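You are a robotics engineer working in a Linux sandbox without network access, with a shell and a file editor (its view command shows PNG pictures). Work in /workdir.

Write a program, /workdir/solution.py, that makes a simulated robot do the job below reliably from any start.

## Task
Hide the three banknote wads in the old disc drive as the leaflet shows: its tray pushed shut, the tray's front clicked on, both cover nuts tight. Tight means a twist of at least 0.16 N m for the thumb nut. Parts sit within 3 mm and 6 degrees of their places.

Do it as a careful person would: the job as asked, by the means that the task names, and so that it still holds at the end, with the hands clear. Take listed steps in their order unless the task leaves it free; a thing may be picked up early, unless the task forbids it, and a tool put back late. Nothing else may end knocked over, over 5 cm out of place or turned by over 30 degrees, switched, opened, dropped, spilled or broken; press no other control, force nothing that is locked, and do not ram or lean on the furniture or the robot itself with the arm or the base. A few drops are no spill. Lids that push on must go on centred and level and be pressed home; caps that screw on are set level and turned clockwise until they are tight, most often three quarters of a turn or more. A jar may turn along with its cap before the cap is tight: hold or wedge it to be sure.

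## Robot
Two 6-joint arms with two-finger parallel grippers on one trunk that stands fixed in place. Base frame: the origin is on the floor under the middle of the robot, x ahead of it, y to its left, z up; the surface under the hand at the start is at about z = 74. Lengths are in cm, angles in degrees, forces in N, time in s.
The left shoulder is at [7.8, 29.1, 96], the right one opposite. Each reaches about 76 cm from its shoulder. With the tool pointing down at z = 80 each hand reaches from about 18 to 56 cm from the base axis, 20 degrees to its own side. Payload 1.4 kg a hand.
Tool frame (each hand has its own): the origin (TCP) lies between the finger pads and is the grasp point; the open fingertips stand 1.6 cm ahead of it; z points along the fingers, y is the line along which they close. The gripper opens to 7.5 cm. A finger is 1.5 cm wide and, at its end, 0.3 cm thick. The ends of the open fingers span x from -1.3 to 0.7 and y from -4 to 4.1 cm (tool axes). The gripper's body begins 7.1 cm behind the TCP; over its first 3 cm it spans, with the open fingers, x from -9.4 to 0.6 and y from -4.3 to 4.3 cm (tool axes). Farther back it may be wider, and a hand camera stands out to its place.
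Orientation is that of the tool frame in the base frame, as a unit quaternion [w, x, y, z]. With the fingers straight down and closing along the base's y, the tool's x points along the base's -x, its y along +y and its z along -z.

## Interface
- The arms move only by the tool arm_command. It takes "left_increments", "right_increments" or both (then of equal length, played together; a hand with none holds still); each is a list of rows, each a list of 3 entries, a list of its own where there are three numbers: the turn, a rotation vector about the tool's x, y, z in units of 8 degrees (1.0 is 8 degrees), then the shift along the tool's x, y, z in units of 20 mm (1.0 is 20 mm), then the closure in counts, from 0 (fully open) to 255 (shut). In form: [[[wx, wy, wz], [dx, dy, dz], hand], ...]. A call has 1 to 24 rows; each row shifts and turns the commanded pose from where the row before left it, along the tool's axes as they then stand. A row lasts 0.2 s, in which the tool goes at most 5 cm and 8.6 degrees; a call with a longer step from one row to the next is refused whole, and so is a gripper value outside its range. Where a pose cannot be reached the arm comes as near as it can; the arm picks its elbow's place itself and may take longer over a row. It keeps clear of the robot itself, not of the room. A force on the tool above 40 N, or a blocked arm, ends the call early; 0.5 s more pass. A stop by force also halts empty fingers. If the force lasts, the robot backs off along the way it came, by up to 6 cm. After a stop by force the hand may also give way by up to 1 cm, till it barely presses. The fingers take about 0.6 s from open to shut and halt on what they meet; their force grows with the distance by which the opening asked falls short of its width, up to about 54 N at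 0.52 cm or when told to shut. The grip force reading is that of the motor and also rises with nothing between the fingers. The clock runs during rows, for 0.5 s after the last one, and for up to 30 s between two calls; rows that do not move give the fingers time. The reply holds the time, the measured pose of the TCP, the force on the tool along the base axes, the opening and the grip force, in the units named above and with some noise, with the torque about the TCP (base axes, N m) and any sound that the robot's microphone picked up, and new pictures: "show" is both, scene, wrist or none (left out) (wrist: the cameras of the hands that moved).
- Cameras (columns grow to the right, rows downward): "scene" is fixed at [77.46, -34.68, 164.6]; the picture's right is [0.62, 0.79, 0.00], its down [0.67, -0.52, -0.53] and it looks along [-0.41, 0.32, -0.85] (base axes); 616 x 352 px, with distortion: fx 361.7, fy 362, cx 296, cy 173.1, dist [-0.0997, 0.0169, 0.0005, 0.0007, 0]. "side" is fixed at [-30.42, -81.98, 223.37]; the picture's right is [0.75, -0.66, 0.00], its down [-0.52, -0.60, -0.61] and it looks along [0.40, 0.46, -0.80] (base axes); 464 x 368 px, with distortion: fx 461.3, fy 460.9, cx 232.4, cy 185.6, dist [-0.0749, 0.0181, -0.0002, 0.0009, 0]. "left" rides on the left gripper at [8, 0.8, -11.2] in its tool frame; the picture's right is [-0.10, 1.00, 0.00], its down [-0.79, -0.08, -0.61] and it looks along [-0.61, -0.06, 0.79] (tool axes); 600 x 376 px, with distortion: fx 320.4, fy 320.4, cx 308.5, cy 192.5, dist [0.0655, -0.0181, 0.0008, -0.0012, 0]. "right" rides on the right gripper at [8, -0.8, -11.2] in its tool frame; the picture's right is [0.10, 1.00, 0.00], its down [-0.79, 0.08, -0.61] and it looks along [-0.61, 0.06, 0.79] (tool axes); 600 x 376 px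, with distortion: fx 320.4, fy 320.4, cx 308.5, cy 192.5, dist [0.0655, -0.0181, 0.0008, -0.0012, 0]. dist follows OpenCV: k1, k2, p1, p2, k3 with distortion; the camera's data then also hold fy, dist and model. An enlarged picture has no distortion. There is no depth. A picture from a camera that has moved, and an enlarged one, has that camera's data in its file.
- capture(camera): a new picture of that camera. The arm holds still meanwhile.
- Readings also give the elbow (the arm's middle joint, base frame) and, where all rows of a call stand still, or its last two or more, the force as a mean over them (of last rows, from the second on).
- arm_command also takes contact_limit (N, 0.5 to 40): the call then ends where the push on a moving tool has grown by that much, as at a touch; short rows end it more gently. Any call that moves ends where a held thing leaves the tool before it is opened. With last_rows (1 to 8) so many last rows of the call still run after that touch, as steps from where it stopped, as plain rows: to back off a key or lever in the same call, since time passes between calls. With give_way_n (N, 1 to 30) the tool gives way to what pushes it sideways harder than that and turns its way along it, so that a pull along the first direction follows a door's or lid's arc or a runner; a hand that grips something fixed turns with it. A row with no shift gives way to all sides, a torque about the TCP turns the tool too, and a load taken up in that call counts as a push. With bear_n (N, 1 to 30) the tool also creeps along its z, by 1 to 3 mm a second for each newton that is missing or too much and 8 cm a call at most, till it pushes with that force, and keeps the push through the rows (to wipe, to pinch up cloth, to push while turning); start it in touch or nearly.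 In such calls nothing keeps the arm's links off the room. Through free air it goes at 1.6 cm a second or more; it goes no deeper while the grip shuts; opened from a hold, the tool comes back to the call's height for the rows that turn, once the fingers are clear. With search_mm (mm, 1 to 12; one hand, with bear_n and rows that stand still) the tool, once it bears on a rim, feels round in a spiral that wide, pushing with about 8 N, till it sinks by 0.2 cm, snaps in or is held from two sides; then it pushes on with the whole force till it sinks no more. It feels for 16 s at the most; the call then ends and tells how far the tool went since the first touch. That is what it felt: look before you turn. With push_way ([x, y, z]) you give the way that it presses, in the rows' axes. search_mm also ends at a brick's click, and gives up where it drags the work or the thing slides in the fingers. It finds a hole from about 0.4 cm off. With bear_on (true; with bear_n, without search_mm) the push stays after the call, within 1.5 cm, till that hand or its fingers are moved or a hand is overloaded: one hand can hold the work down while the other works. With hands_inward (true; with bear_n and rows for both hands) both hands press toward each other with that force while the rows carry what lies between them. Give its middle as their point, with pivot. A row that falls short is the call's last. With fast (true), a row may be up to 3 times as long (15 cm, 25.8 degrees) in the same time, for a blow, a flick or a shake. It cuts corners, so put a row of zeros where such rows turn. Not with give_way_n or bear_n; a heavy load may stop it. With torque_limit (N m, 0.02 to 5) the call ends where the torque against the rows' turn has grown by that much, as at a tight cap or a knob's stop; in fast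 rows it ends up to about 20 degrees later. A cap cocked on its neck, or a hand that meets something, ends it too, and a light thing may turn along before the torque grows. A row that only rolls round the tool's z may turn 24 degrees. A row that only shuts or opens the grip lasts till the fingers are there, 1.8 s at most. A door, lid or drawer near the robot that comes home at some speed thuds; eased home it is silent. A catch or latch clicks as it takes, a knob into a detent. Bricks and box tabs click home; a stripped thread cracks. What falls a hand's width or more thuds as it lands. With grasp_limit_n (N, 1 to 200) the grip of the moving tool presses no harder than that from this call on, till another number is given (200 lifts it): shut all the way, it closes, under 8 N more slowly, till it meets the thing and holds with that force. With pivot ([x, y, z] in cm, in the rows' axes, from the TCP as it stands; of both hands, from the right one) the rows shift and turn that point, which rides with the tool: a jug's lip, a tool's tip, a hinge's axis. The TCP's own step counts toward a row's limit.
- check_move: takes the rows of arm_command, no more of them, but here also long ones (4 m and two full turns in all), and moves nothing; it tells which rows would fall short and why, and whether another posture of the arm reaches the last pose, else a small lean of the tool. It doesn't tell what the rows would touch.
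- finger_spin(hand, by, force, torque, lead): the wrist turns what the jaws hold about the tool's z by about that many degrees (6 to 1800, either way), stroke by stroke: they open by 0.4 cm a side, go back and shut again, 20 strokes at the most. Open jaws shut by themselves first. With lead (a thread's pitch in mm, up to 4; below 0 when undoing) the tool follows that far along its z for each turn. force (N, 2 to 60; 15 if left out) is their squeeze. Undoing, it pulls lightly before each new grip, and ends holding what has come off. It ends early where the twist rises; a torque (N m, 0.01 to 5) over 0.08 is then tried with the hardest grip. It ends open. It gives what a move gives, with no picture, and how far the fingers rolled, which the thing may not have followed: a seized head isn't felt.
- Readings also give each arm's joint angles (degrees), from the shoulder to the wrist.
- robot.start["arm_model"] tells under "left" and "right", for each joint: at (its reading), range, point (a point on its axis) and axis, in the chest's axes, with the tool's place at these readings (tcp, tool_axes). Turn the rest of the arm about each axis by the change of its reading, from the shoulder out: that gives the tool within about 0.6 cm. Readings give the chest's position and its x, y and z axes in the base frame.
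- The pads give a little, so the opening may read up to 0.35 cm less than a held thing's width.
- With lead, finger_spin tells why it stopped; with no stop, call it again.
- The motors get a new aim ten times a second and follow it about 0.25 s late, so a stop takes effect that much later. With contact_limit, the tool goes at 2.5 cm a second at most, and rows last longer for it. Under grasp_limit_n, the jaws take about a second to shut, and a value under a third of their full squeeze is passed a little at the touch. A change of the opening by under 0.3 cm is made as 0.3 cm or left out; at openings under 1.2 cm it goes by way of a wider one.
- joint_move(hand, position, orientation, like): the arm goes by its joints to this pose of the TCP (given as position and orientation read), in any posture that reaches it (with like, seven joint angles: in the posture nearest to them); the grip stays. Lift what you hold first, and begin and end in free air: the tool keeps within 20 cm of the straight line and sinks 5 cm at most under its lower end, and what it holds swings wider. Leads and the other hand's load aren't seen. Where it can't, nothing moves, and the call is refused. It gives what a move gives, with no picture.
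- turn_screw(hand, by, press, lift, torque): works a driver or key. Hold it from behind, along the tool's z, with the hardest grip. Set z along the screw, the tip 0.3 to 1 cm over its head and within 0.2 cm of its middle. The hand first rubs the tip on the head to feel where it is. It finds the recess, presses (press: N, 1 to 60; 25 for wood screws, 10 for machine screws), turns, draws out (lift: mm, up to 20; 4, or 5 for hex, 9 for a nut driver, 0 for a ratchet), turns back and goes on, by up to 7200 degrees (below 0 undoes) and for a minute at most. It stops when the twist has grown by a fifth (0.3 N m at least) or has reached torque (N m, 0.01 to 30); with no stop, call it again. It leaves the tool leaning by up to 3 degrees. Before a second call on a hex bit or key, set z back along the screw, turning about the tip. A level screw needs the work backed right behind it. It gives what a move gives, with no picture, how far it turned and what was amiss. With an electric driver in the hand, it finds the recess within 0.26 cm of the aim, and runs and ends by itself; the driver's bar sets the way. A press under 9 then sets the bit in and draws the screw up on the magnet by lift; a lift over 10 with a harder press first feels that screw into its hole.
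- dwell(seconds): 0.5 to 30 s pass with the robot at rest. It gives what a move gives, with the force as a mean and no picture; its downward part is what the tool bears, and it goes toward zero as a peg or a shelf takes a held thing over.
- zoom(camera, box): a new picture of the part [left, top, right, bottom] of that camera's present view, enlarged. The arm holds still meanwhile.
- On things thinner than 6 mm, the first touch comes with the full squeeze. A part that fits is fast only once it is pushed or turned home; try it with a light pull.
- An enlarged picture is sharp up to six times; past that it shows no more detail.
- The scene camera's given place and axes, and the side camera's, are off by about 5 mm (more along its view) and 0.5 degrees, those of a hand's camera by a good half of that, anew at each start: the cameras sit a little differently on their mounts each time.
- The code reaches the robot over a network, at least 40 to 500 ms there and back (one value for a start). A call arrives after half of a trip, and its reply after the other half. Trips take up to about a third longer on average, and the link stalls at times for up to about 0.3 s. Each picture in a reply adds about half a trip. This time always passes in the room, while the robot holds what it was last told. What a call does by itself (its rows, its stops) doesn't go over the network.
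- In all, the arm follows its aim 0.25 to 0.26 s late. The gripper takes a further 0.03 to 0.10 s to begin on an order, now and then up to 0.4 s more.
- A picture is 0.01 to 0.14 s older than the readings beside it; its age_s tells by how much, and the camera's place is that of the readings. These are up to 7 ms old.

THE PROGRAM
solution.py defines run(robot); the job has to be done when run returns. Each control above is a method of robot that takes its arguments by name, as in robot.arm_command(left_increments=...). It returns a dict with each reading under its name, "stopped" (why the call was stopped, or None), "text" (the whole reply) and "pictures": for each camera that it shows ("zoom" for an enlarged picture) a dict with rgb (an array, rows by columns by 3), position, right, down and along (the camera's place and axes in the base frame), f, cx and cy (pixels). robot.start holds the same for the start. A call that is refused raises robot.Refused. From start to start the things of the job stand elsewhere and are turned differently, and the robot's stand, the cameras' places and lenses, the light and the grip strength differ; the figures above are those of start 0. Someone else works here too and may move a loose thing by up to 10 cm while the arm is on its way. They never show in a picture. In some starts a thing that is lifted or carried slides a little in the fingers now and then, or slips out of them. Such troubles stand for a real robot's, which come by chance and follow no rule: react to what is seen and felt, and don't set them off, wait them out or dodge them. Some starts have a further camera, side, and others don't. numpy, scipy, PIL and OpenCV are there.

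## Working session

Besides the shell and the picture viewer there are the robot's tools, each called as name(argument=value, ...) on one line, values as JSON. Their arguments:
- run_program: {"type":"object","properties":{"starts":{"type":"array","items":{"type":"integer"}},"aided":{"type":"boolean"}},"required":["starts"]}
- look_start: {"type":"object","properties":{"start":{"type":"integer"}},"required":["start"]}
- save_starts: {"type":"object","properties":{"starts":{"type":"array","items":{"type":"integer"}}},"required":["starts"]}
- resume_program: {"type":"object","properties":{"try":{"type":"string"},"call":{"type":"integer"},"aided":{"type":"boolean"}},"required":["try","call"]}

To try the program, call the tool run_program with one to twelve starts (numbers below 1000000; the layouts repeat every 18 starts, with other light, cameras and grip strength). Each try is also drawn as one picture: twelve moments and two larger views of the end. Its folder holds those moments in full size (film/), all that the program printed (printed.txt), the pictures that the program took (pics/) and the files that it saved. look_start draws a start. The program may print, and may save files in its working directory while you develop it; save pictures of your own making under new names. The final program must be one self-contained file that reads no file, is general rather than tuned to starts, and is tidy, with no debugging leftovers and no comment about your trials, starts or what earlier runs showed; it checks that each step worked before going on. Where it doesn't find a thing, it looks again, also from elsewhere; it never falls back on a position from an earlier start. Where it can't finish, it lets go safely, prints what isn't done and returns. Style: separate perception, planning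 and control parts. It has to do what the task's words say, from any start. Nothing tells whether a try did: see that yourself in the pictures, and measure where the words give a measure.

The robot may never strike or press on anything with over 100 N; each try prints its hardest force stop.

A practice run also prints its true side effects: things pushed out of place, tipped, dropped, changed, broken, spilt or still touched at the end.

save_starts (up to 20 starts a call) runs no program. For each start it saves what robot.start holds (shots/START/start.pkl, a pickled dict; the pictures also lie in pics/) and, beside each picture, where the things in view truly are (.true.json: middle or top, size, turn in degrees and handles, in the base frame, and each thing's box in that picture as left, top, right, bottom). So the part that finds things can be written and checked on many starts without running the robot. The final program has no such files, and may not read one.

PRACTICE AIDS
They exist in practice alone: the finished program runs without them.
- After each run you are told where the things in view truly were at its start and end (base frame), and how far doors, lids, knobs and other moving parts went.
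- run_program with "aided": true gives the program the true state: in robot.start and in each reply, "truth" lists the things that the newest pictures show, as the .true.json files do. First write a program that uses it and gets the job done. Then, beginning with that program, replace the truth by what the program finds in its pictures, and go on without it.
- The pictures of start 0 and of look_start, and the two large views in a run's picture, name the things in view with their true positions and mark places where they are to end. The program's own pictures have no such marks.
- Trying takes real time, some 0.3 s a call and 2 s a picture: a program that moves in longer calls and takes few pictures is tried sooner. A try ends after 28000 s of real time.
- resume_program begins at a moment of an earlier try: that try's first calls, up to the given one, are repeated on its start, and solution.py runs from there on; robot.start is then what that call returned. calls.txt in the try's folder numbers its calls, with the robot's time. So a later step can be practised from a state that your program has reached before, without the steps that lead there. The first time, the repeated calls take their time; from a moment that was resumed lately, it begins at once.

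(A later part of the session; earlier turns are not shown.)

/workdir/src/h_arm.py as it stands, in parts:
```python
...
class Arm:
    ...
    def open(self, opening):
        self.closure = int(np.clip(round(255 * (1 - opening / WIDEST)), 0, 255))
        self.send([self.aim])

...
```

```bash
cd /workdir && cat show.py && awk '/===== 6/{f=1} f' runs/040_start95/log.txt | grep -v round_up | cut -c1-190 | head -150
```

```text
# show.py run [call numbers of looks...] : overlay sheet v/a.png
from dev import *
import argparse
ap=argparse.ArgumentParser();ap.add_argument('run');ap.add_argument('n',nargs='*',type=int);ap.add_argument('-s',type=float,default=1);ap.add_argument('-c',type=int,default=3);ap.add_argument('-b',nargs=4,type=int);ap.add_argument('-p',action='store_true')
A=ap.parse_args()
R=pickle.load(open(f'runs/{A.run}/rec.pkl','rb'));ims=[];names=[];P=make_parts()
for L in R['log']:
    if L['n'] not in A.n: continue
    pic=(R['calls'][L['k']][2] if L['k']>=0 else R['start'])['pictures'][L['arm']]
    v=View(pic,L['carrier'],L['mount']);v.hide_gripper(L['opening']);S=Scene([]);S.tray_out=L['tray']
    im=overlay(v,[] if A.p else S.fixed()+[Body(P[i].shape,T,held=h) for i,T,h,m,s in L['notes']],s=A.s,mask=not A.p)
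    if A.b: b=(np.array(A.b)*A.s).astype(int);im=im[b[1]:b[3],b[0]:b[2]]
    ims.append(im);names.append(L['n'])
sheet(ims,min(A.c,len(ims)),names=names)
===== 6 tray front clicked on call 340 cpu 93
 340  click_on tray front
 340    set_on_pins tray front
 340      fetch tray front
 340        is_upright tray front
 340          inspect tray front
 340            view_from .. [-27.95   0.01  17.95]
 344              look left 0.81 [-0.01  0.09 -0.12  0.23  0.    0.08] card:0.59/13 wad:0.91/42[0.04 -3.09 2.97 y-0.2 t0.4] front:0.90/123 cover:0.91/41 nut:0.81/25 nut:0.82/27
 344            view_from  -> View (4) 
 344            view_from .. [-0.42 -0.01 17.95]
 349              look right 0.80 [ 0.07 -0.12 -0.06  0.11 -0.11  0.4 ] card:0.73/14 front:0.70/83 cover:0.87/29
 349            view_from  -> View (5) 
 349        is_upright  -> True (9) 
 349        transfer tray front -> (<right p0 h-90 w1.21> [-5.00 -21.00 0.76 y-0.0 t0.0] False) (0) 
 349        pick tray front <right p0 h-90 w1.21>
 351          look right 0.76 [-0.08  0.02 -0.04 -0.1   0.09  0.23] card:0.88/27 wad:0.75/38 front:0.67/73[-14.15 -0.09 0.78 y-180.0 t0.0] cover:0.77/11
 353          look right 0.77 [-0.08  0.1  -0.02  0.1   0.01  0.16] card:0.77/11 wad:0.78/23 front:0.67/81[-14.17 -0.08 0.78 y179.9 t0.0]
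 354          settle [-14.17 -0.08 4.12 y89.9 t180.0] 0.15 -> None (0) [ 0.04 -0.03  0.07  0.14 -0.14 -0.12]
 356          look right 0.74 [ 0.01 -0.    0.01 -0.   -0.07 -0.  ] card:0.66/15 wad:0.74/9 front:0.59/85[-14.17 -0.08 0.80 y180.0 t0.1]
 360          settle [-14.17 -0.08 2.33 y90.0 t179.9] 0.09 2.00 -> None (4) [-0.07 -0.04 -0.1  -0.03 -0.03  0.01]
 361          shut 25 -> None (1) (1.12, 23.2)
 363          look right 0.77 [ 0.12 -0.1   0.02 -0.06 -0.19 -0.29] card:0.78/25 wad:0.84/31 front*:0.79/50[-13.93 -0.03 3.38 y179.6 t0.5]
 363        pick  -> True (14) 
 363        set_down tray front [-5.00 -21.00 0.76 y-0.0 t0.0]
 366          look right 0.70 [-0.02 -0.    0.09 -0.    0.01  0.01] front*:0.85/50[-5.23 -20.97 2.97 y0.1 t0.2] nut:0.74/25 nut:0.51/39
 368          settle [-4.97 -20.93 3.17 y-89.8 t179.2] 0.15 7.18 3 -> None (2) [ 0.07 -0.11 -0.03 -0.08 -0.15  0.16]
 376          lower [-4.97 -20.93 2.22 y-89.8 t179.2] 0 0.50 -> 0.16 (8) [ 0.01  0.01 -0.16  0.12 -0.16 -0.09]
 376          release tray front
 380          look right 0.67 [-0.01  0.08  0.04  0.05  0.02  0.02] front:0.62/72[-5.04 -21.00 0.87 y0.1 t0.2] nut:0.70/19 nut:0.50/38
 380        is_upright tray front
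 380        is_upright  -> True (0) 
 380        transfer tray front -> (<right p15 h90 w1.21> [0.00 -10.66 3.44 y-90.0 t0.0] True) (0) 
 380        pick tray front <right p15 h90 w1.21>
 384          look right 0.73 [ 0.02 -0.04  0.11 -0.18 -0.11  0.1 ] card:0.00/2 wad:0.90/36 front:0.71/64[-5.04 -21.04 0.83 y0.0 t0.6] nut:0.71/16 nut:0.80/28
 386          look right 0.66 [ 0.04 -0.03 -0.   -0.03 -0.13  0.07] card:0.04/12 front:0.81/53[-5.04 -21.04 0.83 y-0.0 t0.6] nut:0.35/1 nut:0.79/31
 387          settle [-5.03 -21.32 4.28 y90.0 t165.1] 0.15 -> None (0) [ 0.14 -0.02 -0.06  0.01 -0.06 -0.09]
 389          look right 0.70 [ 0.02  0.03  0.01  0.02 -0.05  0.06] card:0.00/5 front:0.79/78[-5.07 -21.04 0.81 y-0.0 t1.8] nut:0.68/23 nut:0.79/33
 390          settle [-5.02 -21.33 2.46 y90.0 t165.0] 0.09 2.00 -> None (1) [-0.    0.03 -0.06  0.05  0.95  0.12]
 391          shut 25 -> None (1) (1.12, 21.8)
 393          look right 0.68 [-0.   -0.01  0.02  0.03 -0.    0.01] wad:0.00/3 card:0.14/3 front*:0.71/42[-4.89 -20.92 3.39 y-0.0 t2.3] nut:0.77/25 nut:0.82/31
 393        pick  -> True (13) 
 393      fetch  -> [0.00 -10.66 3.44 y-90.0 t0.0] (53) 
 393      insert tray front [0.00 -10.66 3.79 y-90.0 t0.0] 0.15
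 393        line_up tray front [0.00 -10.66 3.79 y-90.0 t0.0] [[ 0.   -0.4   2.3 ] [ 0.   -0.25  0.8 ] [ 0.    0.    0.75]]
 394          STOPPED stopped in row 16 (right hand): the held thing left the tool; the commanded pose is now the measured one
Starting over: stopped in row 16 (right hand): the held thing left the tool; the commanded pose is now the measured one
 394  regroup 
===== 6 tray front clicked on call 396 cpu 100
 396  click_on tray front
 396    set_on_pins tray front
 396      fetch tray front
 396        recover tray front
 396          view_from [[ -7.76 -30.68   0.  ] [ -7.76  -4.68   0.  ] [  0.9  -30.68   0.  ] [  0.9   -4.68   0.  ]] [-13.09 -17.68  24.14] None
 399            look right 0.68 [ 0.3  -0.12 -0.17  0.1  -0.49 -0.35] card:0.45/9 wad:0.79/88
 399          view_from  -> View (3) 
 399          find (View) tray front Scene (-3.43 -17.68) (14 21) 5.50 -> True (0) ('[-2.70 -16.39 2.31 y146.8 t90.5]', array([ 0.07, -0.36], dtype=float32))
 399        is_upright tray front
 399          inspect tray front
 399            view_from .. [-14.2   -8.87  19.49]
 401              look right 0.66 [-0.09 -0.01  0.01 -0.03  0.19  0.05] wad:0.56/33 front:0.46/102[-2.95 -16.26 1.79 y146.4 t89.9] nut:0.82/14
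 401            view_from  -> View (2) 
 401            view_from .. [  8.4  -23.67  19.18]
 404              look right 0.51 [ 0.61 -0.52  0.01 -0.71 -1.12 -0.68] card:0.30/1 wad:0.80/72 front:0.16/70[-3.04 -16.18 1.89 y151.9 t82.6] cover:0.32/1 nut:0.84/26
 404            view_from  -> View (3) 
 404            view_from .. [-20.83 -12.78  14.69]
 407              look right 0.61 [-0.05 -0.07 -0.1   0.05  0.1  -0.04] wad:0.75/13 front:0.25/65[-6.58 -22.15 0.34 y143.4 t89.6] nut:0.87/40 nut:0.86/39
 407            view_from  -> View (3) 
 407        is_upright  -> True (8) 
 407        transfer tray front -> (<right p15 h90 w1.21> [0.00 -10.66 3.44 y-90.0 t0.0] True) (0) 
 407        pick tray front <right p15 h90 w1.21>
 409          look right 0.73 [-0.06  0.23  0.09  0.13  0.05  0.37] card:0.03/1 wad:0.93/47 front:0.83/64[-3.80 -18.47 0.78 y-35.5 t0.0] nut:0.80/35
 411          look right 0.66 [ 0.05 -0.08 -0.   -0.11 -0.14 -0.02] wad:0.01/8 card:0.12/2 wad:0.84/12 front:0.76/52[-3.78 -18.45 0.78 y-35.5 t0.0] nut:0.79/41 nut:0.83/26
 413          settle [-3.95 -18.69 4.23 y54.5 t165.0] 0.15 -> None (1) [-0.1   0.04 -0.02  0.14  0.41  0.13]
 415          look right 0.70 [ 0.02  0.02  0.01  0.01 -0.05 -0.02] wad:0.00/1 card:0.13/4 front:0.76/56[-3.77 -18.46 0.78 y-35.5 t0.0] nut:0.80/43 nut:0.82/28
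 418          settle [-3.93 -18.69 2.43 y54.5 t165.0] 0.09 2.00 -> None (3) [ 0.03  0.06  0.    0.04 -0.15  0.05]
 419          shut 25 -> None (1) (1.09, 21.9)
 421          look right 0.72 [-0.04  0.1   0.03  0.14  0.09  0.07] card:0.13/4 front*:0.86/48[-3.77 -18.14 2.86 y-35.5 t2.1] nut:0.80/40 nut:0.79/19
 421        pick  -> True (14) 
 421        place_aside tray front -> [-15.00 -5.00 0.76 y-0.0 t0.0] (0) 
 421        set_down tray front [-15.00 -5.00 0.76 y-0.0 t0.0]
 423          look right 0.77 [-0.11 -0.02 -0.1  -0.17  0.22  0.14] card:0.00/1 wad:0.85/35 front*:0.87/51[-15.53 -4.96 2.52 y0.4 t0.6]
 425          settle [-14.91 -5.55 3.66 y90.2 t167.4] 0.15 7.18 3 -> None (2) [ 0.11  0.01  0.14  0.03 -0.3  -0.17]
 434          lower [-14.91 -5.55 2.31 y90.2 t167.4] 0 0.50 -> 0.43 (9) [-0.17  0.07 -0.43  0.2   0.25  0.28]
 434          release tray front
 438          look right 0.76 [ 0.   -0.03 -0.01 -0.11  0.03 -0.06] card:0.62/19 wad:0.81/53 front:0.79/50[-14.81 -5.14 0.49 y-0.2 t0.9]
 438        is_upright tray front
 438        is_upright  -> True (0) 
 438        transfer tray front -> (<right p15 h90 w1.21> [0.00 -10.66 3.44 y-90.0 t0.0] True) (0) 
 438        pick tray front <right p15 h90 w1.21>
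 441          look right 0.76 [-0.05  0.1   0.01  0.11  0.07  0.25] card:0.45/16 wad:0.76/61 front:0.79/45[-14.80 -5.17 0.49 y-0.2 t1.1]
 443          look right 0.79 [-0.    0.01 -0.02  0.03 -0.02  0.02] wad:0.92/40 front:0.85/53[-14.82 -5.16 0.50 y-0.3 t1.2]
 444          settle [-14.82 -5.48 3.94 y89.7 t163.8] 0.15 -> None (0) [ 0.07 -0.02 -0.11  0.32 -0.08 -0.25]
 446          look right 0.75 [-0.01 -0.01 -0.01 -0.01 -0.03  0.06] wad:0.88/34 front:0.81/55[-14.82 -5.15 0.52 y-0.2 t1.2]
 448          settle [-14.82 -5.46 2.16 y89.8 t163.8] 0.09 2.00 -> None (2) [ 0.    0.01  0.    0.35 -0.18 -0.09]
 449          shut 25 -> None (1) (1.12, 23.4)
 451          look right 0.80 [-0.06  0.04 -0.01  0.    0.06  0.17] wad:0.88/44 front*:0.85/51[-14.67 -5.01 3.23 y-0.7 t2.2]
 451        pick  -> True (13) 
 451      fetch  -> [0.00 -10.66 3.44 y-90.0 t0.0] (55) 
 451      insert tray front [0.00 -10.66 3.79 y-90.0 t0.0] 0.15
 451        line_up tray front [0.00 -10.66 3.79 y-90.0 t0.0] [[ 0.   -0.4   2.3 ] [ 0.   -0.25  0.8 ] [ 0.    0.    0.75]]
 453          look right 0.77 [ 0.06 -0.01 -0.02 -0.   -0.1  -0.01] card:0.58/8 wad:0.78/99 front*:0.86/38[0.29 -11.09 7.44 y-90.2 t0.5]
 456          settle [-0.35 -11.11 7.72 y0.4 t165.8] 0.15 7.18 3 -> None (3) [-0.06 -0.06 -0.19 -0.1   0.02 -0.05]
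 457          look right 0.77 [ 0.02 -0.15 -0.   -0.08 -0.   -0.13] card:0.42/7 wad:0.79/99 front*:0.89/38[0.27 -11.08 6.48 y-90.2 t0.4]
 459          settle [-0.35 -10.96 6.22 y0.4 t165.8] 0.15 7.18 3 -> None (2) [ 0.02  0.09 -0.04 -0.11 -0.09 -0.02]
 460          look right 0.79 [-0.01  0.04  0.05  0.13 -0.01  0.02] card:0.46/5 wad:0.83/99 front*:0.86/38[0.02 -10.82 4.77 y-90.0 t0.2]
 461          settle [-0.35 -10.72 6.17 y0.4 t165.8] 0.15 7.18 3 -> None (1) [-0.06 -0.04 -0.12 -0.16  0.28  0.14]
 462          look right 0.79 [ 0.03 -0.05  0.01 -0.   -0.04 -0.06] card:0.48/5 wad:0.84/99 front*:0.86/38[0.08 -10.64 4.68 y-90.2 t0.3]
 471          settle [-0.35 -10.72 6.16 y0.4 t165.7] 0.06 7.18 -> None (9) [-0.05 -0.03 -0.01  0.2   0.27  0.06]
 472          look right 0.80 [-0.02  0.02  0.01 -0.01  0.02  0.04] card:0.58/5 wad:0.85/99 front*:0.86/37[0.09 -10.65 4.55 y-90.0 t0.3]
 475          settle [-0.35 -10.72 6.16 y0.4 t165.7] 0.06 7.18 -> None (3) [-0.02 -0.05  0.04  0.11  0.13 -0.02]
 476          look right 0.81 [-0.03 -0.    0.    0.02  0.02  0.02] card:0.47/5 wad:0.88/99 front*:0.85/37[-0.01 -10.64 4.50 y-89.9 t0.1]
 490        lower [-0.34 -10.72 5.31 y0.4 t165.6] 7.18 -> 0.41 (14) [-0.11  0.06 -0.41  0.13  0.31  0.  ]
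 491        line_up tray front [-0.04 -10.62 3.79 y-90.0 t0.0] [[0.   0.   0.75]]
 492          look right 0.78 [-0.03  0.04 -0.01  0.    0.05  0.04] card:0.53/5 wad:0.82/99 front*:0.85/37[-0.02 -10.70 4.62 y-90.0 t0.2]
 492          settle [-0.38 -10.68 6.15 y0.4 t165.8] 0.15 7.18 3 -> None (0) [-0.03  0.09 -0.08  0.06  0.23  0.02]
 493          look right 0.78 [ 0.02 -0.06 -0.   -0.04 -0.02 -0.06] card:0.45/5 wad:0.84/99 front*:0.85/37[-0.07 -10.64 4.56 y-89.9 t0.3]
 501        lower [-0.37 -10.68 5.30 y0.4 t165.8] 7.18 -> 0.45 (8) [-0.04 -0.07 -0.45 -0.16  0.56  0.15]
 502        line_up tray front [0.01 -10.74 3.79 y-90.0 t0.0] [[0.   0.   0.75]]
 503          look right 0.78 [-0.01 -0.03  0.01  0.    0.    0.01] card:0.46/6 wad:0.84/99 front*:0.87/38[0.07 -10.57 4.95 y-90.1 t0.9]
 505          settle [-0.31 -10.81 6.15 y0.4 t165.9] 0.15 7.18 3 -> None (2) [ 0.03 -0.08 -0.21 -0.26  0.54 -0.05]
 506          look right 0.78 [ 0.01  0.01  0.    0.02 -0.02  0.  ] card:0.46/6 wad:0.83/99 front*:0.87/38[0.13 -10.50 4.94 y-89.8 t0.9]
 516          settle [-0.31 -10.81 6.14 y0.4 t165.9] 0.06 7.18 -> None (10) [-0.09 -0.08 -0.24 -0.09  0.4  -0.05]
 517          look right 0.79 [-0.04  0.12  0.02  0.16  0.04  0.12] card:0.45/6 wad:0.86/101 front*:0.84/38[0.10 -10.56 4.80 y-89.8 t0.5]
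 527          settle [-0.30 -10.81 6.14 y0.4 t166.0] 0.06 7.18 -> None (10) [ 0.17 -0.09  0.18  0.08 -0.36 -0.16]
 528          look right 0.81 [ 0.02 -0.   -0.01 -0.03 -0.02 -0.01] card:0.57/5 wad:0.87/99 front*:0.86/38[-0.22 -10.83 4.44 y-89.9 t1.0]
 538          settle [-0.13 -10.79 5.99 y0.2 t167.2] 0.06 7.18 -> None (10) [ 0.02  0.05  0.19 -0.16  0.75  0.17]
 546        lower [-0.13 -10.79 5.14 y0.2 t167.2] 7.18 -> 0.18 (8) [ 0.02 -0.07 -0.18 -0.1   0.16 -0.03]
 546      insert  -> True (95) 
 546      release tray front
 549      trace right tray front
 550        look right 0.72 [ 0.12 -0.11 -0.13 -0.2  -0.17 -0.19] card:0.50/7 wad:0.78/99 front:0.52/51[0.13 -10.71 4.25 y-89.9 t0.7]
 550    set_on_pins tray front
 550      fetch tray front
 550        is_upright tray front
 550        is_upright  -> True (0) 
 550        transfer tray front -> (<right p15 h90 w1.21> [0.00 -10.66 3.44 y-90.0 t0.0] True) (0) 
 550        pick tray front <right p15 h90 w1.21>
 553          look right 0.74 [-0.08 -0.    0.03  0.05  0.16  0.02] card:0.64/12 wad:0.78/98 front:0.44/45[0.12 -10.68 4.25 y-89.8 t0.7] cover:0.37/2
 553          find (View) tray front Scene [  0.13 -10.71] 12 5.50 -> False (0) ('[0.13 -10.71 4.25 y-89.9 t0.7]', array([ 0.07, -0.36], dtype=float32))
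 553        pick  -> False (3) 
 553        recover tray front
 553          view_from [[ -4.2  -23.71   0.  ] [ -4.2    2.29   0.  ] [  4.46 -23.71   0.  ] [  4.46   2.29   0.  ]] [ -9.53 -10.71  24.14] None
 555            look right 0.75 [ 0.22 -0.32 -0.06 -0.43 -0.32 -0.65] card:0.49/10 wad:0.80/60 cover:0.67/7
 555          view_from  -> View (2) 
 555          find (View) tray front Scene (0.13 -10.71) (14 21) 5.50 -> False (0) ('[0.13 -10.71 4.25 y-89.9 t0.7]', array([ 0.07, -0.36], dtype=float32))
 555          view_from [[ -2.33 -17.     0.  ] [ -2.33  15.     0.  ] [  8.33 -17.     0.  ] [  8.33  15.     0.  ]] [-8.88 -1.   29.71] None
 555          view_from [[ -2.33 -17.     0.  ] [ -2.33  15.     0.  ] [  8.33 -17.     0.  ] [  8.33  15.     0.  ]] [-15.35  -1.    26.22] None
 557            look right 0.76 [-0.06 -0.12 -0.19 -0.19  0.41 -0.13] card:0.65/45 wad:0.94/84 cover:0.93/80
 557          view_from  -> View (2) 
 557          find (View) tray front Scene (3.00 -1.00) (14 21) 5.50 -> False (0) ('[0.13 -10.71 4.25 y-89.9 t0.7]', array([ 0.07, -0.36], dtype=float32))
```

```bash
cd /workdir && export OMP_NUM_THREADS=1; python3 show.py 040_start93 329 -s 2 -c 1 && cp v/a.png v/b1.png; python3 show.py 040_start95 550 -s 2 -c 1 && cp v/a.png v/b2.png; python3 -c "
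from PIL import Image
a,b=Image.open('v/b1.png'),Image.open('v/b2.png');c=Image.new('RGB',(a.width,a.height*2));c.paste(a,(0,0));c.paste(b,(0,a.height));c.save('v/a.png')"; grep -h -A3 "trace .* tray front" runs/0{33,36,38,40}*/log.txt | grep look | sed 's/.*look/look/' | grep -o "front:[^ ]*\[[^]]*\]" | head -70
```

```text
front:0.84/27[0.01 -10.73 3.67 y-90.2 t0.1]
front:0.79/11[0.00 -10.71 3.67 y-90.3 t0.1]
front:0.81/24[-0.03 -10.70 3.62 y-90.4 t0.1]
front:0.74/29[-0.02 -10.68 3.66 y-89.8 t0.1]
front:0.79/12[-0.02 -10.68 3.65 y-89.8 t0.1]
front:0.78/26[-0.04 -10.68 3.59 y-89.7 t0.3]
front:0.79/28[-0.10 -10.73 3.80 y-89.6 t0.6]
front:0.77/11[-0.11 -10.70 3.79 y-89.7 t0.6]
front:0.79/23[-0.10 -10.69 3.75 y-89.5 t0.9]
front:0.90/50[-0.05 -10.71 3.70 y-90.5 t0.1]
front:0.82/12[-0.05 -10.70 3.70 y-90.5 t0.1]
front:0.84/24[-0.08 -10.70 3.63 y-90.5 t0.2]
front:0.86/49[-0.04 -10.71 3.73 y-90.6 t0.6]
front:0.76/12[-0.04 -10.67 3.73 y-90.7 t0.5]
front:0.80/25[-0.07 -10.70 3.63 y-91.0 t0.4]
front:0.80/28[0.05 -10.72 3.59 y-90.1 t0.6]
front:0.81/12[0.05 -10.71 3.59 y-90.1 t0.6]
front:0.81/26[0.01 -10.69 3.50 y-89.9 t0.2]
front:0.83/44[-0.06 -10.67 3.79 y-89.6 t0.5]
front:0.86/25[-0.07 -10.66 3.77 y-89.6 t0.4]
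front:0.88/42[-0.11 -10.68 3.69 y-89.7 t0.6]
front:0.90/50[0.00 -10.67 3.67 y-90.7 t0.4]
front:0.84/11[0.00 -10.67 3.67 y-90.7 t0.4]
front:0.91/45[-0.05 -10.70 3.62 y-90.7 t0.2]
front:0.83/30[-0.02 -10.68 3.76 y-90.7 t0.1]
front:0.91/26[-0.03 -10.68 3.73 y-90.7 t0.2]
front:0.87/26[-0.05 -10.70 3.64 y-90.8 t0.2]
front:0.89/50[0.01 -10.69 3.62 y-90.3 t0.5]
front:0.90/26[0.01 -10.69 3.61 y-90.3 t0.5]
front:0.84/27[-0.01 -10.70 3.56 y-90.2 t0.4]
front:0.77/25[0.03 -10.69 3.60 y-90.2 t0.4]
front:0.88/26[-0.01 -10.69 3.63 y-89.9 t0.3]
front:0.90/44[-0.02 -10.69 3.56 y-89.7 t0.2]
front:0.85/29[-0.02 -10.69 3.63 y-89.9 t0.4]
front:0.85/12[-0.01 -10.68 3.63 y-89.9 t0.4]
front:0.85/25[-0.03 -10.69 3.59 y-89.9 t0.3]
front:0.46/50[0.27 -10.64 4.12 y-89.8 t0.4]
front:0.52/51[0.13 -10.71 4.25 y-89.9 t0.7]
front:0.86/29[-0.02 -10.68 3.73 y-89.8 t0.4]
front:0.85/12[-0.03 -10.67 3.73 y-89.9 t0.3]
front:0.84/24[-0.08 -10.70 3.68 y-89.8 t0.4]
front:0.90/50[0.00 -10.67 3.63 y-89.9 t0.4]
front:0.84/11[0.00 -10.65 3.63 y-90.0 t0.4]
front:0.84/25[-0.02 -10.67 3.58 y-90.0 t0.2]
front:0.83/29[-0.05 -10.71 3.69 y-90.0 t0.2]
front:0.92/29[-0.04 -10.70 3.68 y-89.9 t0.2]
front:0.84/25[-0.05 -10.67 3.62 y-90.0 t0.1]
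front:0.88/47[-0.06 -10.68 3.84 y-89.8 t0.5]
front:0.90/24[-0.07 -10.67 3.83 y-89.8 t0.4]
front:0.89/45[-0.12 -10.69 3.75 y-89.7 t0.6]
```

View /workdir/v/a.png

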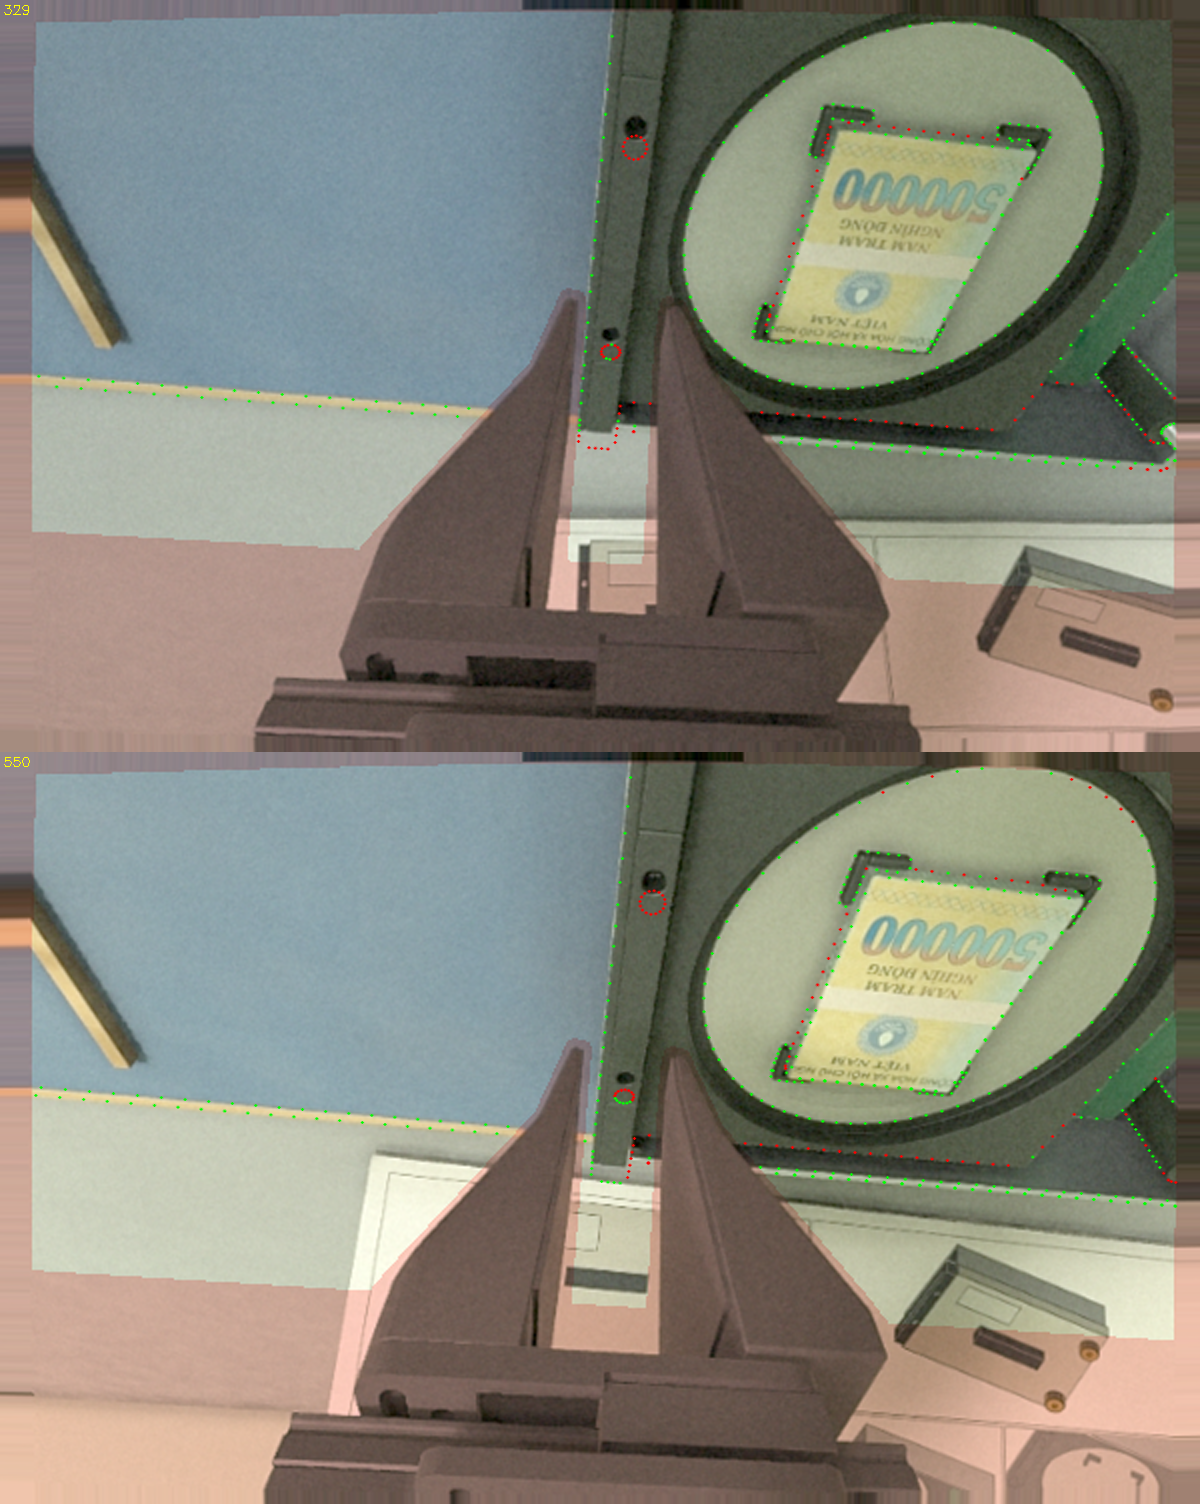

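```bash
cd /workdir && cat path.py; export OMP_NUM_THREADS=1; python3 path.py 040_start93 314 331; python3 path.py 040_start95 536 551
```

```text
from dev import *
R=pickle.load(open(f'runs/{sys.argv[1]}/rec.pkl','rb'));a,b=int(sys.argv[2]),int(sys.argv[3])
for n,name,T,q,aim,op in R['path']:
    if a<=n<=b:
        r=R['calls'][n-R['base']-1][2]
        print(n,name[0],T[:3,3],turn_vector(T[:3,:3]@DOWN.T),'lag',aim-q,'q',q.round(1),op,r[name+'_contact_force'],r[name+'_wrist_torque'],r[name+'_grip_force'])
314 r [ -0.09 -10.67   5.97] [-0.04 -3.84  0.43] lag [ 0.19 -1.12  0.17 -0.39 -0.1   0.19] q [26.1 58.9 54.4 61.3 89.7 27.4] 1.13 [-2.7, -1.9, -1.3] [0.01, -0.01, 0.0] 22.7
315 r [ -0.02 -10.8    6.01] [ 0.02 -3.85  0.3 ] lag [-0.02 -0.97  0.01  0.14  0.13  0.12] q [25.9 58.8 54.4 61.2 89.6 27.3] 1.13 [2.0, 1.5, -1.1] [0.01, -0.01, 0.04] 22.9
316 r [ -0.01 -10.76   6.03] [ 0.05 -3.9   0.3 ] lag [-0.07 -0.54  0.06  0.03  0.05  0.01] q [25.9 58.8 54.4 61.2 89.6 27.3] 1.13 [2.2, 1.7, -0.7] [-0.03, 0.02, 0.03] 22.7
317 r [  0.05 -10.57   5.98] [ 0.14 -4.27  0.37] lag [-0.06  1.07  0.16 -0.33  0.08  0.13] q [26.1 58.9 54.5 60.8 89.7 27.5] 1.13 [-4.6, -2.4, 0.2] [0.01, 0.0, -0.01] 23.2
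318 r [  0.13 -10.82   5.69] [-0.13 -3.94  0.25] lag [-0.16  0.68  1.08 -0.07  0.28 -0.22] q [25.8 59.5 54.  61.  89.8 27.3] 1.13 [0.0, 0.4, 1.2] [0.02, 0.02, -0.01] 22.7
319 r [ -0.05 -10.59   5.76] [-0.05 -3.77  0.26] lag [ 0.1  -0.49  0.51 -0.19 -0.4  -0.01] q [26.1 59.3 54.  61.3 89.7 27.6] 1.13 [1.9, 0.3, -0.3] [-0.03, -0.01, 0.02] 22.7
320 r [  0.06 -10.75   5.72] [-0.16 -3.77  0.14] lag [-0.1  -0.61  0.6  -0.3   0.09 -0.39] q [25.9 59.5 53.7 61.4 89.8 27.5] 1.13 [-1.3, 0.2, -0.8] [0.02, 0.0, -0.03] 23.0
321 r [ -0.04 -10.63   5.78] [-0.17 -3.75  0.37] lag [-0.   -0.46  0.26 -0.07 -0.4  -0.32] q [26.1 59.4 53.9 61.4 89.8 27.5] 1.13 [-1.2, -0.5, -1.2] [0.01, -0.03, 0.01] 23.2
322 r [  0.13 -10.67   5.59] [-0.12 -4.09  0.25] lag [-0.16  0.92  0.31 -0.08 -0.33 -0.17] q [26.  59.6 54.1 60.7 89.9 27.5] 1.13 [-0.5, 0.5, -0.1] [-0.01, 0.02, 0.02] 23.8
323 r [  0.04 -10.69   5.51] [-0.09 -3.77  0.37] lag [-0.01 -0.51  0.57  0.28 -0.39 -0.13] q [25.9 59.6 54.  60.8 89.7 27.4] 1.13 [1.1, -1.1, 0.0] [-0.07, -0.01, -0.04] 23.0
324 r [  0.15 -10.69   5.5 ] [ 0.02 -4.12  0.26] lag [ 0.09  1.16  0.21 -0.2  -0.19  0.13] q [25.9 59.5 54.4 60.4 89.8 27.4] 1.13 [0.9, 0.7, 2.0] [0.0, 0.0, 0.01] 22.7
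325 r [  0.03 -10.6    5.28] [-0.14 -3.79  0.49] lag [ 0.02  0.84  1.27  0.2  -0.43 -0.14] q [26.1 60.  54.1 60.6 89.8 27.4] 1.13 [2.3, 1.1, 0.1] [-0.01, 0.05, -0.01] 23.7
326 r [  0.11 -10.62   5.4 ] [-0.24 -3.95  0.38] lag [ 0.01  0.08  0.25 -0.28 -0.16 -0.1 ] q [26.1 59.9 53.8 60.9 89.9 27.5] 1.13 [-4.7, -2.7, 0.6] [0.02, -0.02, -0.02] 22.8
327 r [  0.22 -10.53   5.69] [-0.13 -4.19  0.49] lag [-0.03  0.15  0.84 -0.68 -0.16 -0.03] q [26.1 59.8 53.2 61.3 89.9 27.4] 2.02 [-2.9, -1.6, 0.3] [-0.04, 0.0, 0.05] 0.0
328 r [  0.21 -10.56   8.65] [-0.11 -4.09  0.38] lag [ 0.04 -0.82 -0.63  0.43  0.07 -0.06] q [26.  58.5 48.8 66.8 89.9 27.4] 2.02 [-3.1, -0.9, -1.3] [0.0, -0.07, 0.03] 0.1
329 r [  0.34 -10.56   8.68] [ 0.01 -4.33  0.38] lag [ 0.08 -0.44 -0.24  0.42  0.03  0.04] q [25.9 58.5 48.7 66.6 89.9 27.4] 2.02 [-1.9, -1.4, -1.1] [0.08, 0.01, 0.02] 0.0
330 r [ -0.07 -10.53  11.82] [-0.19 -9.91  0.38] lag [ 0.25 -0.67  0.6  -0.66  0.67  0.34] q [27.1 49.5 57.9 61.9 92.6 28.2] 2.02 [0.9, 0.8, -0.1] [0.01, 0.06, 0.04] 0.0
331 r [ -0.03 -10.5   11.77] [ -0.21 -10.12   0.26] lag [ 0.22 -0.65  0.34 -0.19  0.48  0.2 ] q [27.1 49.4 58.2 61.5 92.8 28.4] 7.5 [3.7, 1.3, -0.2] [-0.01, 0.05, 0.02] 0.1
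536 r [ -0.23 -10.81   5.78] [ -0.26 -13.3    0.37] lag [-0.13 -0.91 -0.63  0.44 -0.28 -0.07] q [13.8 58.6 56.  57.1 92.5 13.9] 1.12 [4.6, 1.4, -0.5] [0.05, 0.05, -0.03] 23.1
537 r [ -0.17 -10.84   5.79] [ -0.12 -13.4    0.26] lag [-0.02 -0.9  -0.75  0.49 -0.06  0.19] q [13.7 58.6 56.  57.  92.4 14. ] 1.12 [-1.3, -0.6, -0.8] [0.03, -0.01, 0.02] 22.8
538 r [ -0.15 -10.84   5.81] [ -0.21 -13.52   0.09] lag [ 0.09 -0.85 -0.8   0.66 -0.   -0.02] q [13.8 58.5 56.1 56.9 92.6 14.2] 1.12 [0.7, -0.1, 0.1] [-0.02, -0.02, 0.06] 22.8
539 r [ -0.05 -10.67   5.68] [ -0.12 -13.54   0.31] lag [ 0.    0.84 -0.   -0.25 -0.18 -0.28] q [13.9 59.  55.5 57.  92.5 14.1] 1.12 [-0.8, -1.0, 0.0] [-0.02, -0.01, 0.02] 23.3
540 r [ -0.11 -10.75   5.54] [ -0.17 -13.08   0.25] lag [-0.12  0.45  0.17  0.15  0.18 -0.18] q [13.8 59.4 55.  57.5 92.5 14. ] 1.12 [-4.5, -0.5, 0.3] [-0.01, -0.04, 0.0] 23.2
541 r [ -0.17 -10.73   5.33] [ -0.16 -12.93   0.23] lag [-0.04  1.06 -0.17 -0.01  0.32 -0.16] q [13.8 59.6 55.2 57.3 92.4 14.1] 1.12 [-2.4, -0.1, 2.3] [0.03, -0.05, -0.02] 23.5
542 r [ -0.17 -10.73   5.35] [ -0.14 -12.93   0.23] lag [-0.06  1.16 -0.07 -0.4   0.45 -0.25] q [13.8 59.6 55.2 57.3 92.4 14.1] 1.12 [-4.4, 0.0, 1.7] [0.01, 0.0, 0.0] 23.6
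543 r [ -0.17 -10.74   5.34] [ -0.25 -12.93   0.25] lag [-0.18  1.11 -0.03 -0.5   0.78 -0.34] q [13.8 59.6 55.1 57.4 92.5 14.1] 1.12 [-5.6, -0.1, 2.0] [0.0, -0.05, -0.03] 23.0
544 r [ -0.16 -10.75   5.29] [ -0.24 -12.92   0.16] lag [-0.28  1.1  -0.12 -0.42  0.85 -0.44] q [13.7 59.7 55.1 57.3 92.6 14.1] 1.12 [-2.3, 1.1, 2.7] [0.0, 0.05, -0.01] 23.2
545 r [ -0.17 -10.73   5.32] [ -0.14 -12.92   0.28] lag [-0.3   1.12 -0.13 -0.45  1.05 -0.46] q [13.7 59.6 55.2 57.3 92.4 14. ] 1.12 [-2.3, 0.9, 2.3] [-0.01, -0.02, 0.0] 23.6
546 r [ -0.15 -10.72   5.33] [ -0.25 -12.93   0.3 ] lag [-0.38  1.04  0.01 -0.57  1.26 -0.31] q [13.8 59.7 55.  57.4 92.5 14. ] 1.12 [-3.7, 0.3, 2.6] [0.07, -0.01, 0.04] 22.6
547 r [ -0.05 -10.65   5.7 ] [ -0.06 -12.97   0.38] lag [-0.07 -0.    0.86 -0.8   0.22  0.03] q [13.8 59.7 54.2 58.2 92.3 14. ] 1.12 [0.2, 0.5, 0.4] [0.0, 0.03, -0.02] 22.7
548 r [ -0.05 -10.7    5.66] [ -0.19 -12.98   0.24] lag [-0.06 -0.03  0.82 -0.76  0.1  -0.06] q [13.8 59.7 54.2 58.2 92.4 14.1] 2.02 [-2.0, -0.8, -0.4] [0.02, 0.01, 0.02] 0.1
549 r [  0.09 -10.66   8.37] [ -0.21 -12.56   0.23] lag [ 0.01 -2.08  1.08 -0.5   0.04 -0.02] q [13.8 59.4 48.4 64.7 92.3 14.1] 2.02 [-1.5, -0.4, -2.1] [-0.02, -0.04, 0.0] 0.1
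550 r [  0.11 -10.7    8.33] [ -0.21 -12.44   0.23] lag [ 0.05 -1.54  0.66 -0.35  0.04  0.03] q [13.8 59.6 48.1 64.9 92.3 14.1] 2.02 [2.6, 0.8, -1.4] [-0.03, -0.02, 0.02] 0.1
551 r [ -0.13 -10.93  11.62] [  0.22 -15.53   0.13] lag [ 0.36 -1.02  0.27  0.08  0.39  0.33] q [13.8 53.2 52.8 63.8 92.4 13.9] 2.02 [1.3, -0.2, 0.1] [0.01, -0.01, 0.06] 0.1
```

```bash
cd /workdir && awk '/===== 3/{f=1} f' runs/040_start94/log.txt | grep -v round_up | cut -c1-175 | head -75
```

```text
===== 3 circuit card onto its posts call 84 cpu 86
  84  seat circuit card
  84    fetch circuit card
  84      transfer circuit card -> (<right p35 h30 w2.8> [0.00 -0.60 1.50 y-0.0 t0.0] True) (0) 
  84      pick circuit card <right p35 h30 w2.8>
  87        look right 0.73 [ 0.24 -0.16  0.09  0.54  0.33 -0.34] wad:0.26/1 card:0.79/166[4.01 -33.50 0.68 y-0.1 t0.3]
  89        look right 0.74 [ 0.01  0.01  0.02  0.16 -0.17  0.06] card:0.82/188[4.02 -33.51 0.68 y-0.2 t0.3]
  90        settle [3.46 -33.82 4.45 y29.8 t144.9] 0.15 -> None (0) [ 0.04 -0.11 -0.15 -0.35  0.02 -0.28]
  92        look right 0.71 [-0.01 -0.01 -0.02  0.01 -0.05 -0.02] card:0.76/186[4.02 -33.52 0.68 y-0.1 t0.2]
  94        settle [3.47 -33.83 2.65 y29.9 t144.9] 0.09 2.00 -> None (2) [-0.06  0.06 -0.06 -0.05  0.35  0.17]
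  95        shut 25 -> None (1) (2.7, 20.4)
  97        look right 0.66 [ 0.   -0.01 -0.01  0.04  0.02 -0.02] card*:0.76/168[3.69 -33.53 2.68 y-0.1 t0.8]
  97      pick  -> True (13) 
  97    fetch  -> [0.00 -0.60 1.50 y-0.0 t0.0] (13) 
  97    insert circuit card [0.00 -0.60 1.50 y-0.0 t0.0] 0.17
  97      line_up circuit card [0.00 -0.60 1.50 y-0.0 t0.0] [[0.   0.3  2.8 ] [0.   0.25 1.  ] [0.   0.   0.95]]
  99        look right 0.61 [ 0.07 -0.41 -0.39 -0.8   0.58 -0.04] wad:0.62/6 wad:0.75/28 card*:0.79/168[0.13 -0.37 5.36 y0.1 t0.5] cover:0.78/27
 104        settle [-0.47 -0.56 6.28 y30.0 t144.8] 0.15 9.47 3 -> None (5) [ 0.05  0.11  0.27  0.22 -0.43  0.07]
 105        look right 0.48 [ 0.   -0.02 -0.1  -0.09  0.17  0.06] wad:0.22/4 wad:0.61/9 card*:0.54/168[-0.02 -0.41 4.00 y0.0 t0.4] cover:0.85/26
 108        settle [-0.47 -0.61 4.48 y30.0 t144.9] 0.15 9.47 3 -> None (3) [-0.01 -0.02 -0.09  0.28 -0.3   0.08]
 109        look right 0.60 [-0.02 -0.01 -0.   -0.08  0.    0.06] card*:0.61/168[-0.01 -0.40 2.55 y-0.0 t0.6] cover:0.81/26
 110        settle [-0.47 -0.86 4.43 y30.0 t144.9] 0.15 9.47 3 -> None (1) [ 0.02  0.03  0.04  0.56 -0.69  0.13]
 111        look right 0.60 [-0.1  -0.05  0.02 -0.07  0.04  0.18] card*:0.69/151[-0.11 -0.73 2.49 y0.0 t0.9] cover:0.80/26
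 121        settle [-0.47 -0.86 4.43 y30.0 t144.9] 0.06 9.47 -> None (10) [ 0.07  0.06 -0.01  0.21 -0.44  0.19]
 122        look right 0.64 [-0.06  0.01 -0.03 -0.04  0.06  0.09] card*:0.64/131[-0.14 -0.77 2.33 y-0.0 t0.7] cover:0.83/24
 127        settle [-0.47 -0.86 4.43 y30.0 t144.9] 0.06 9.47 -> None (5) [-0.04  0.   -0.07 -0.11 -0.07 -0.06]
 128        look right 0.60 [ 0.05 -0.03 -0.    0.01  0.   -0.11] card*:0.68/146[0.03 -0.57 2.46 y0.0 t0.3] cover:0.83/25
 135      lower [-0.47 -0.86 3.38 y30.0 t144.9] 9.47 -> 0.74 (7) [-0.09 -0.03 -0.74 -0.16  0.33  0.12]
 136      line_up circuit card [-0.04 -0.56 1.50 y-0.0 t0.0] [[0.   0.   0.95]]
 137        look right 0.59 [ 0.1  -0.02  0.05  0.09 -0.07 -0.11] card*:0.67/147[0.01 -0.56 2.52 y-0.1 t0.1] cover:0.84/25
 137        settle [-0.52 -0.83 4.42 y30.0 t144.8] 0.15 9.47 3 -> None (0) [-0.04 -0.01 -0.07  0.11  0.03  0.05]
 138        look right 0.58 [ 0.04 -0.01 -0.    0.01  0.   -0.04] card*:0.60/169[0.04 -0.53 2.54 y-0.0 t0.0] cover:0.84/25
 148        settle [-0.51 -0.82 4.43 y30.0 t144.8] 0.06 9.47 -> None (10) [ 0.01 -0.02  0.04  0.16 -0.31  0.06]
 149        look right 0.60 [-0.08 -0.07 -0.1  -0.11  0.13  0.05] card*:0.67/147[-0.03 -0.73 2.41 y-0.0 t0.4] cover:0.83/25
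 152        settle [-0.51 -0.83 4.42 y30.0 t144.8] 0.06 9.47 -> None (3) [-0.02  0.01  0.05  0.19 -0.08 -0.06]
 153        look right 0.58 [ 0.02 -0.03 -0.04 -0.07 -0.02 -0.03] card*:0.65/169[0.17 -0.49 2.55 y0.1 t0.3] cover:0.86/25
 154        settle [-0.51 -0.83 4.42 y30.0 t144.7] 0.06 9.47 -> None (1) [-0.02  0.03  0.09  0.15 -0.18  0.19]
 178      lower [-0.51 -0.83 3.37 y30.0 t144.7] 9.47 -> 0.67 (24) [-0.16 -0.22 -0.67 -0.07  0.09 -0.05]
 179      line_up circuit card [0.01 -0.68 1.50 y-0.0 t0.0] [[0.   0.   0.95]]
 180        look right 0.57 [0.01 0.01 0.   0.02 0.01 0.01] card*:0.67/169[0.17 -0.34 2.73 y0.1 t0.4] cover:0.87/26
 181        settle [-0.47 -0.95 4.40 y29.9 t144.3] 0.15 9.47 3 -> None (1) [-0.09  0.05  0.05  0.45 -0.61  0.04]
 182        look right 0.56 [-0.05 -0.03 -0.01 -0.09  0.08  0.07] card*:0.67/147[-0.05 -0.69 2.19 y0.0 t0.8] cover:0.55/19
 199      lower [-0.48 -0.96 3.35 y29.9 t144.3] 9.47 -> 0.69 (17) [-0.07 -0.17 -0.69  0.05 -0.06 -0.04]
 200      line_up circuit card [0.06 -0.52 1.50 y-0.0 t0.0] [[0.   0.   0.95]]
 201        look right 0.61 [ 0.02 -0.02 -0.02  0.03  0.01 -0.04] card*:0.55/147[-0.09 -0.62 2.24 y0.1 t0.6] cover:0.81/19
 202        settle [-0.43 -0.79 4.39 y29.9 t144.2] 0.15 9.47 3 -> None (1) [ 0.09  0.01  0.18  0.19 -0.38 -0.13]
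 203        look right 0.62 [-0.02  0.03  0.02 -0.02 -0.05  0.09] card*:0.68/154[0.17 -0.42 2.42 y0.1 t0.2] cover:0.81/20
 204        settle [-0.43 -0.79 4.39 y29.9 t144.1] 0.06 9.47 -> None (1) [-0.02  0.02  0.01  0.17 -0.15 -0.07]
 205        look right 0.58 [-0.01 -0.    0.    0.01  0.03  0.02] card*:0.56/147[0.06 -0.53 2.39 y0.1 t0.2] cover:0.80/20
 222      lower [-0.43 -0.79 3.34 y29.8 t144.1] 9.47 -> 0.71 (17) [-0.25  0.1  -0.71 -0.03  0.15  0.12]
 223      line_up circuit card [-0.12 -0.62 1.50 y-0.0 t0.0] [[0.   0.   0.95]]
 224        look right 0.59 [-0.02  0.02  0.01  0.02 -0.    0.04] card*:0.65/168[0.20 -0.47 2.61 y0.0 t0.2] cover:0.85/24
 225        settle [-0.61 -0.90 4.39 y29.8 t143.8] 0.15 9.47 3 -> None (1) [-0.12 -0.08 -0.13  0.27 -0.47  0.18]
 226        look right 0.62 [-0.   -0.   -0.    0.02  0.01 -0.03] card*:0.68/154[-0.01 -0.54 2.55 y-0.1 t0.6] cover:0.83/24
 229        settle [-0.61 -0.90 4.38 y29.8 t143.8] 0.06 9.47 -> None (3) [-0.    0.01  0.01  0.33 -0.54 -0.14]
 230        look right 0.58 [ 0.03 -0.01  0.02  0.04 -0.01 -0.06] card*:0.55/146[-0.02 -0.59 2.38 y0.2 t0.3] cover:0.83/19
 236        settle [-0.61 -0.90 4.38 y29.7 t143.8] 0.06 9.47 -> None (6) [-0.02 -0.04 -0.02  0.19 -0.26 -0.03]
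 237        look right 0.63 [-0.01 -0.07 -0.01 -0.07  0.06 -0.01] card*:0.66/146[-0.11 -0.74 2.42 y-0.1 t0.4] cover:0.83/19
 238        settle [-0.61 -0.90 4.38 y29.7 t143.8] 0.06 9.47 -> None (1) [-0.04 -0.04 -0.02  0.06 -0.16 -0.05]
 259      lower [-0.61 -0.90 3.33 y29.7 t143.8] 9.47 -> 0.72 (21) [-0.18  0.09 -0.72 -0.09  0.3   0.08]
 260      line_up circuit card [0.11 -0.67 1.50 y-0.0 t0.0] [[0.   0.   0.95]]
 261        look right 0.62 [ 0.03  0.    0.01  0.09  0.   -0.03] card*:0.66/146[-0.01 -0.53 2.63 y0.0 t0.2] cover:0.80/20
 262        settle [-0.39 -0.95 4.38 y29.7 t143.6] 0.15 9.47 3 -> None (1) [-0.08 -0.12 -0.18 -0.59  0.48  0.01]
 263        look right 0.51 [-0.1   0.01 -0.02 -0.1   0.09  0.16] card*:0.58/168[0.15 -0.52 2.65 y0.1 t0.6] cover:0.74/19
 271        settle [-0.39 -0.95 4.37 y29.7 t143.6] 0.06 9.47 -> None (8) [ 0.01 -0.02 -0.07 -0.02  0.21  0.  ]
 272        look right 0.58 [-0.09 -0.04 -0.06 -0.16  0.09  0.11] wad:0.62/6 wad:0.66/7 card*:0.72/168[0.17 -0.71 2.74 y0.0 t0.3] cover:0.77/20
 282        settle [-0.37 -0.94 4.37 y29.7 t143.5] 0.06 9.47 -> None (10) [ 0.08 -0.04  0.02  0.04 -0.12  0.07]
 283        look right 0.57 [-0.04 -0.03  0.01 -0.1   0.    0.07] card*:0.78/168[0.10 -0.74 2.53 y0.0 t0.2] cover:0.60/19
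 301      lower [-0.36 -0.94 3.32 y29.6 t143.6] 9.47 -> 0.64 (18) [-0.07 -0.11 -0.64 -0.13 -0.11 -0.19]
 302      line_up circuit card [-0.04 -0.46 1.50 y-0.0 t0.0] [[0.   0.   0.95]]
 303        look right 0.61 [ 0.01 -0.02  0.01 -0.02 -0.07 -0.03] card*:0.73/163[0.32 -0.74 2.46 y-0.2 t0.6] cover:0.79/19
 306        settle [-0.52 -0.73 4.36 y29.6 t143.2] 0.15 9.47 3 -> None (3) [ 0.07  0.11  0.13  0.33 -0.31  0.08]
 307        look right 0.56 [-0.05  0.05  0.01  0.01 -0.02  0.09] card*:0.55/142[-0.10 -0.50 2.27 y0.0 t0.5] cover:0.78/18
 331      lower [-0.53 -0.73 3.31 y29.6 t143.1] 9.47 -> 0.71 (24) [-0.18  0.01 -0.71  0.01  0.01 -0.04]
 332      line_up circuit card [-0.07 -0.74 1.50 y-0.0 t0.0] [[0.   0.   0.95]]
```

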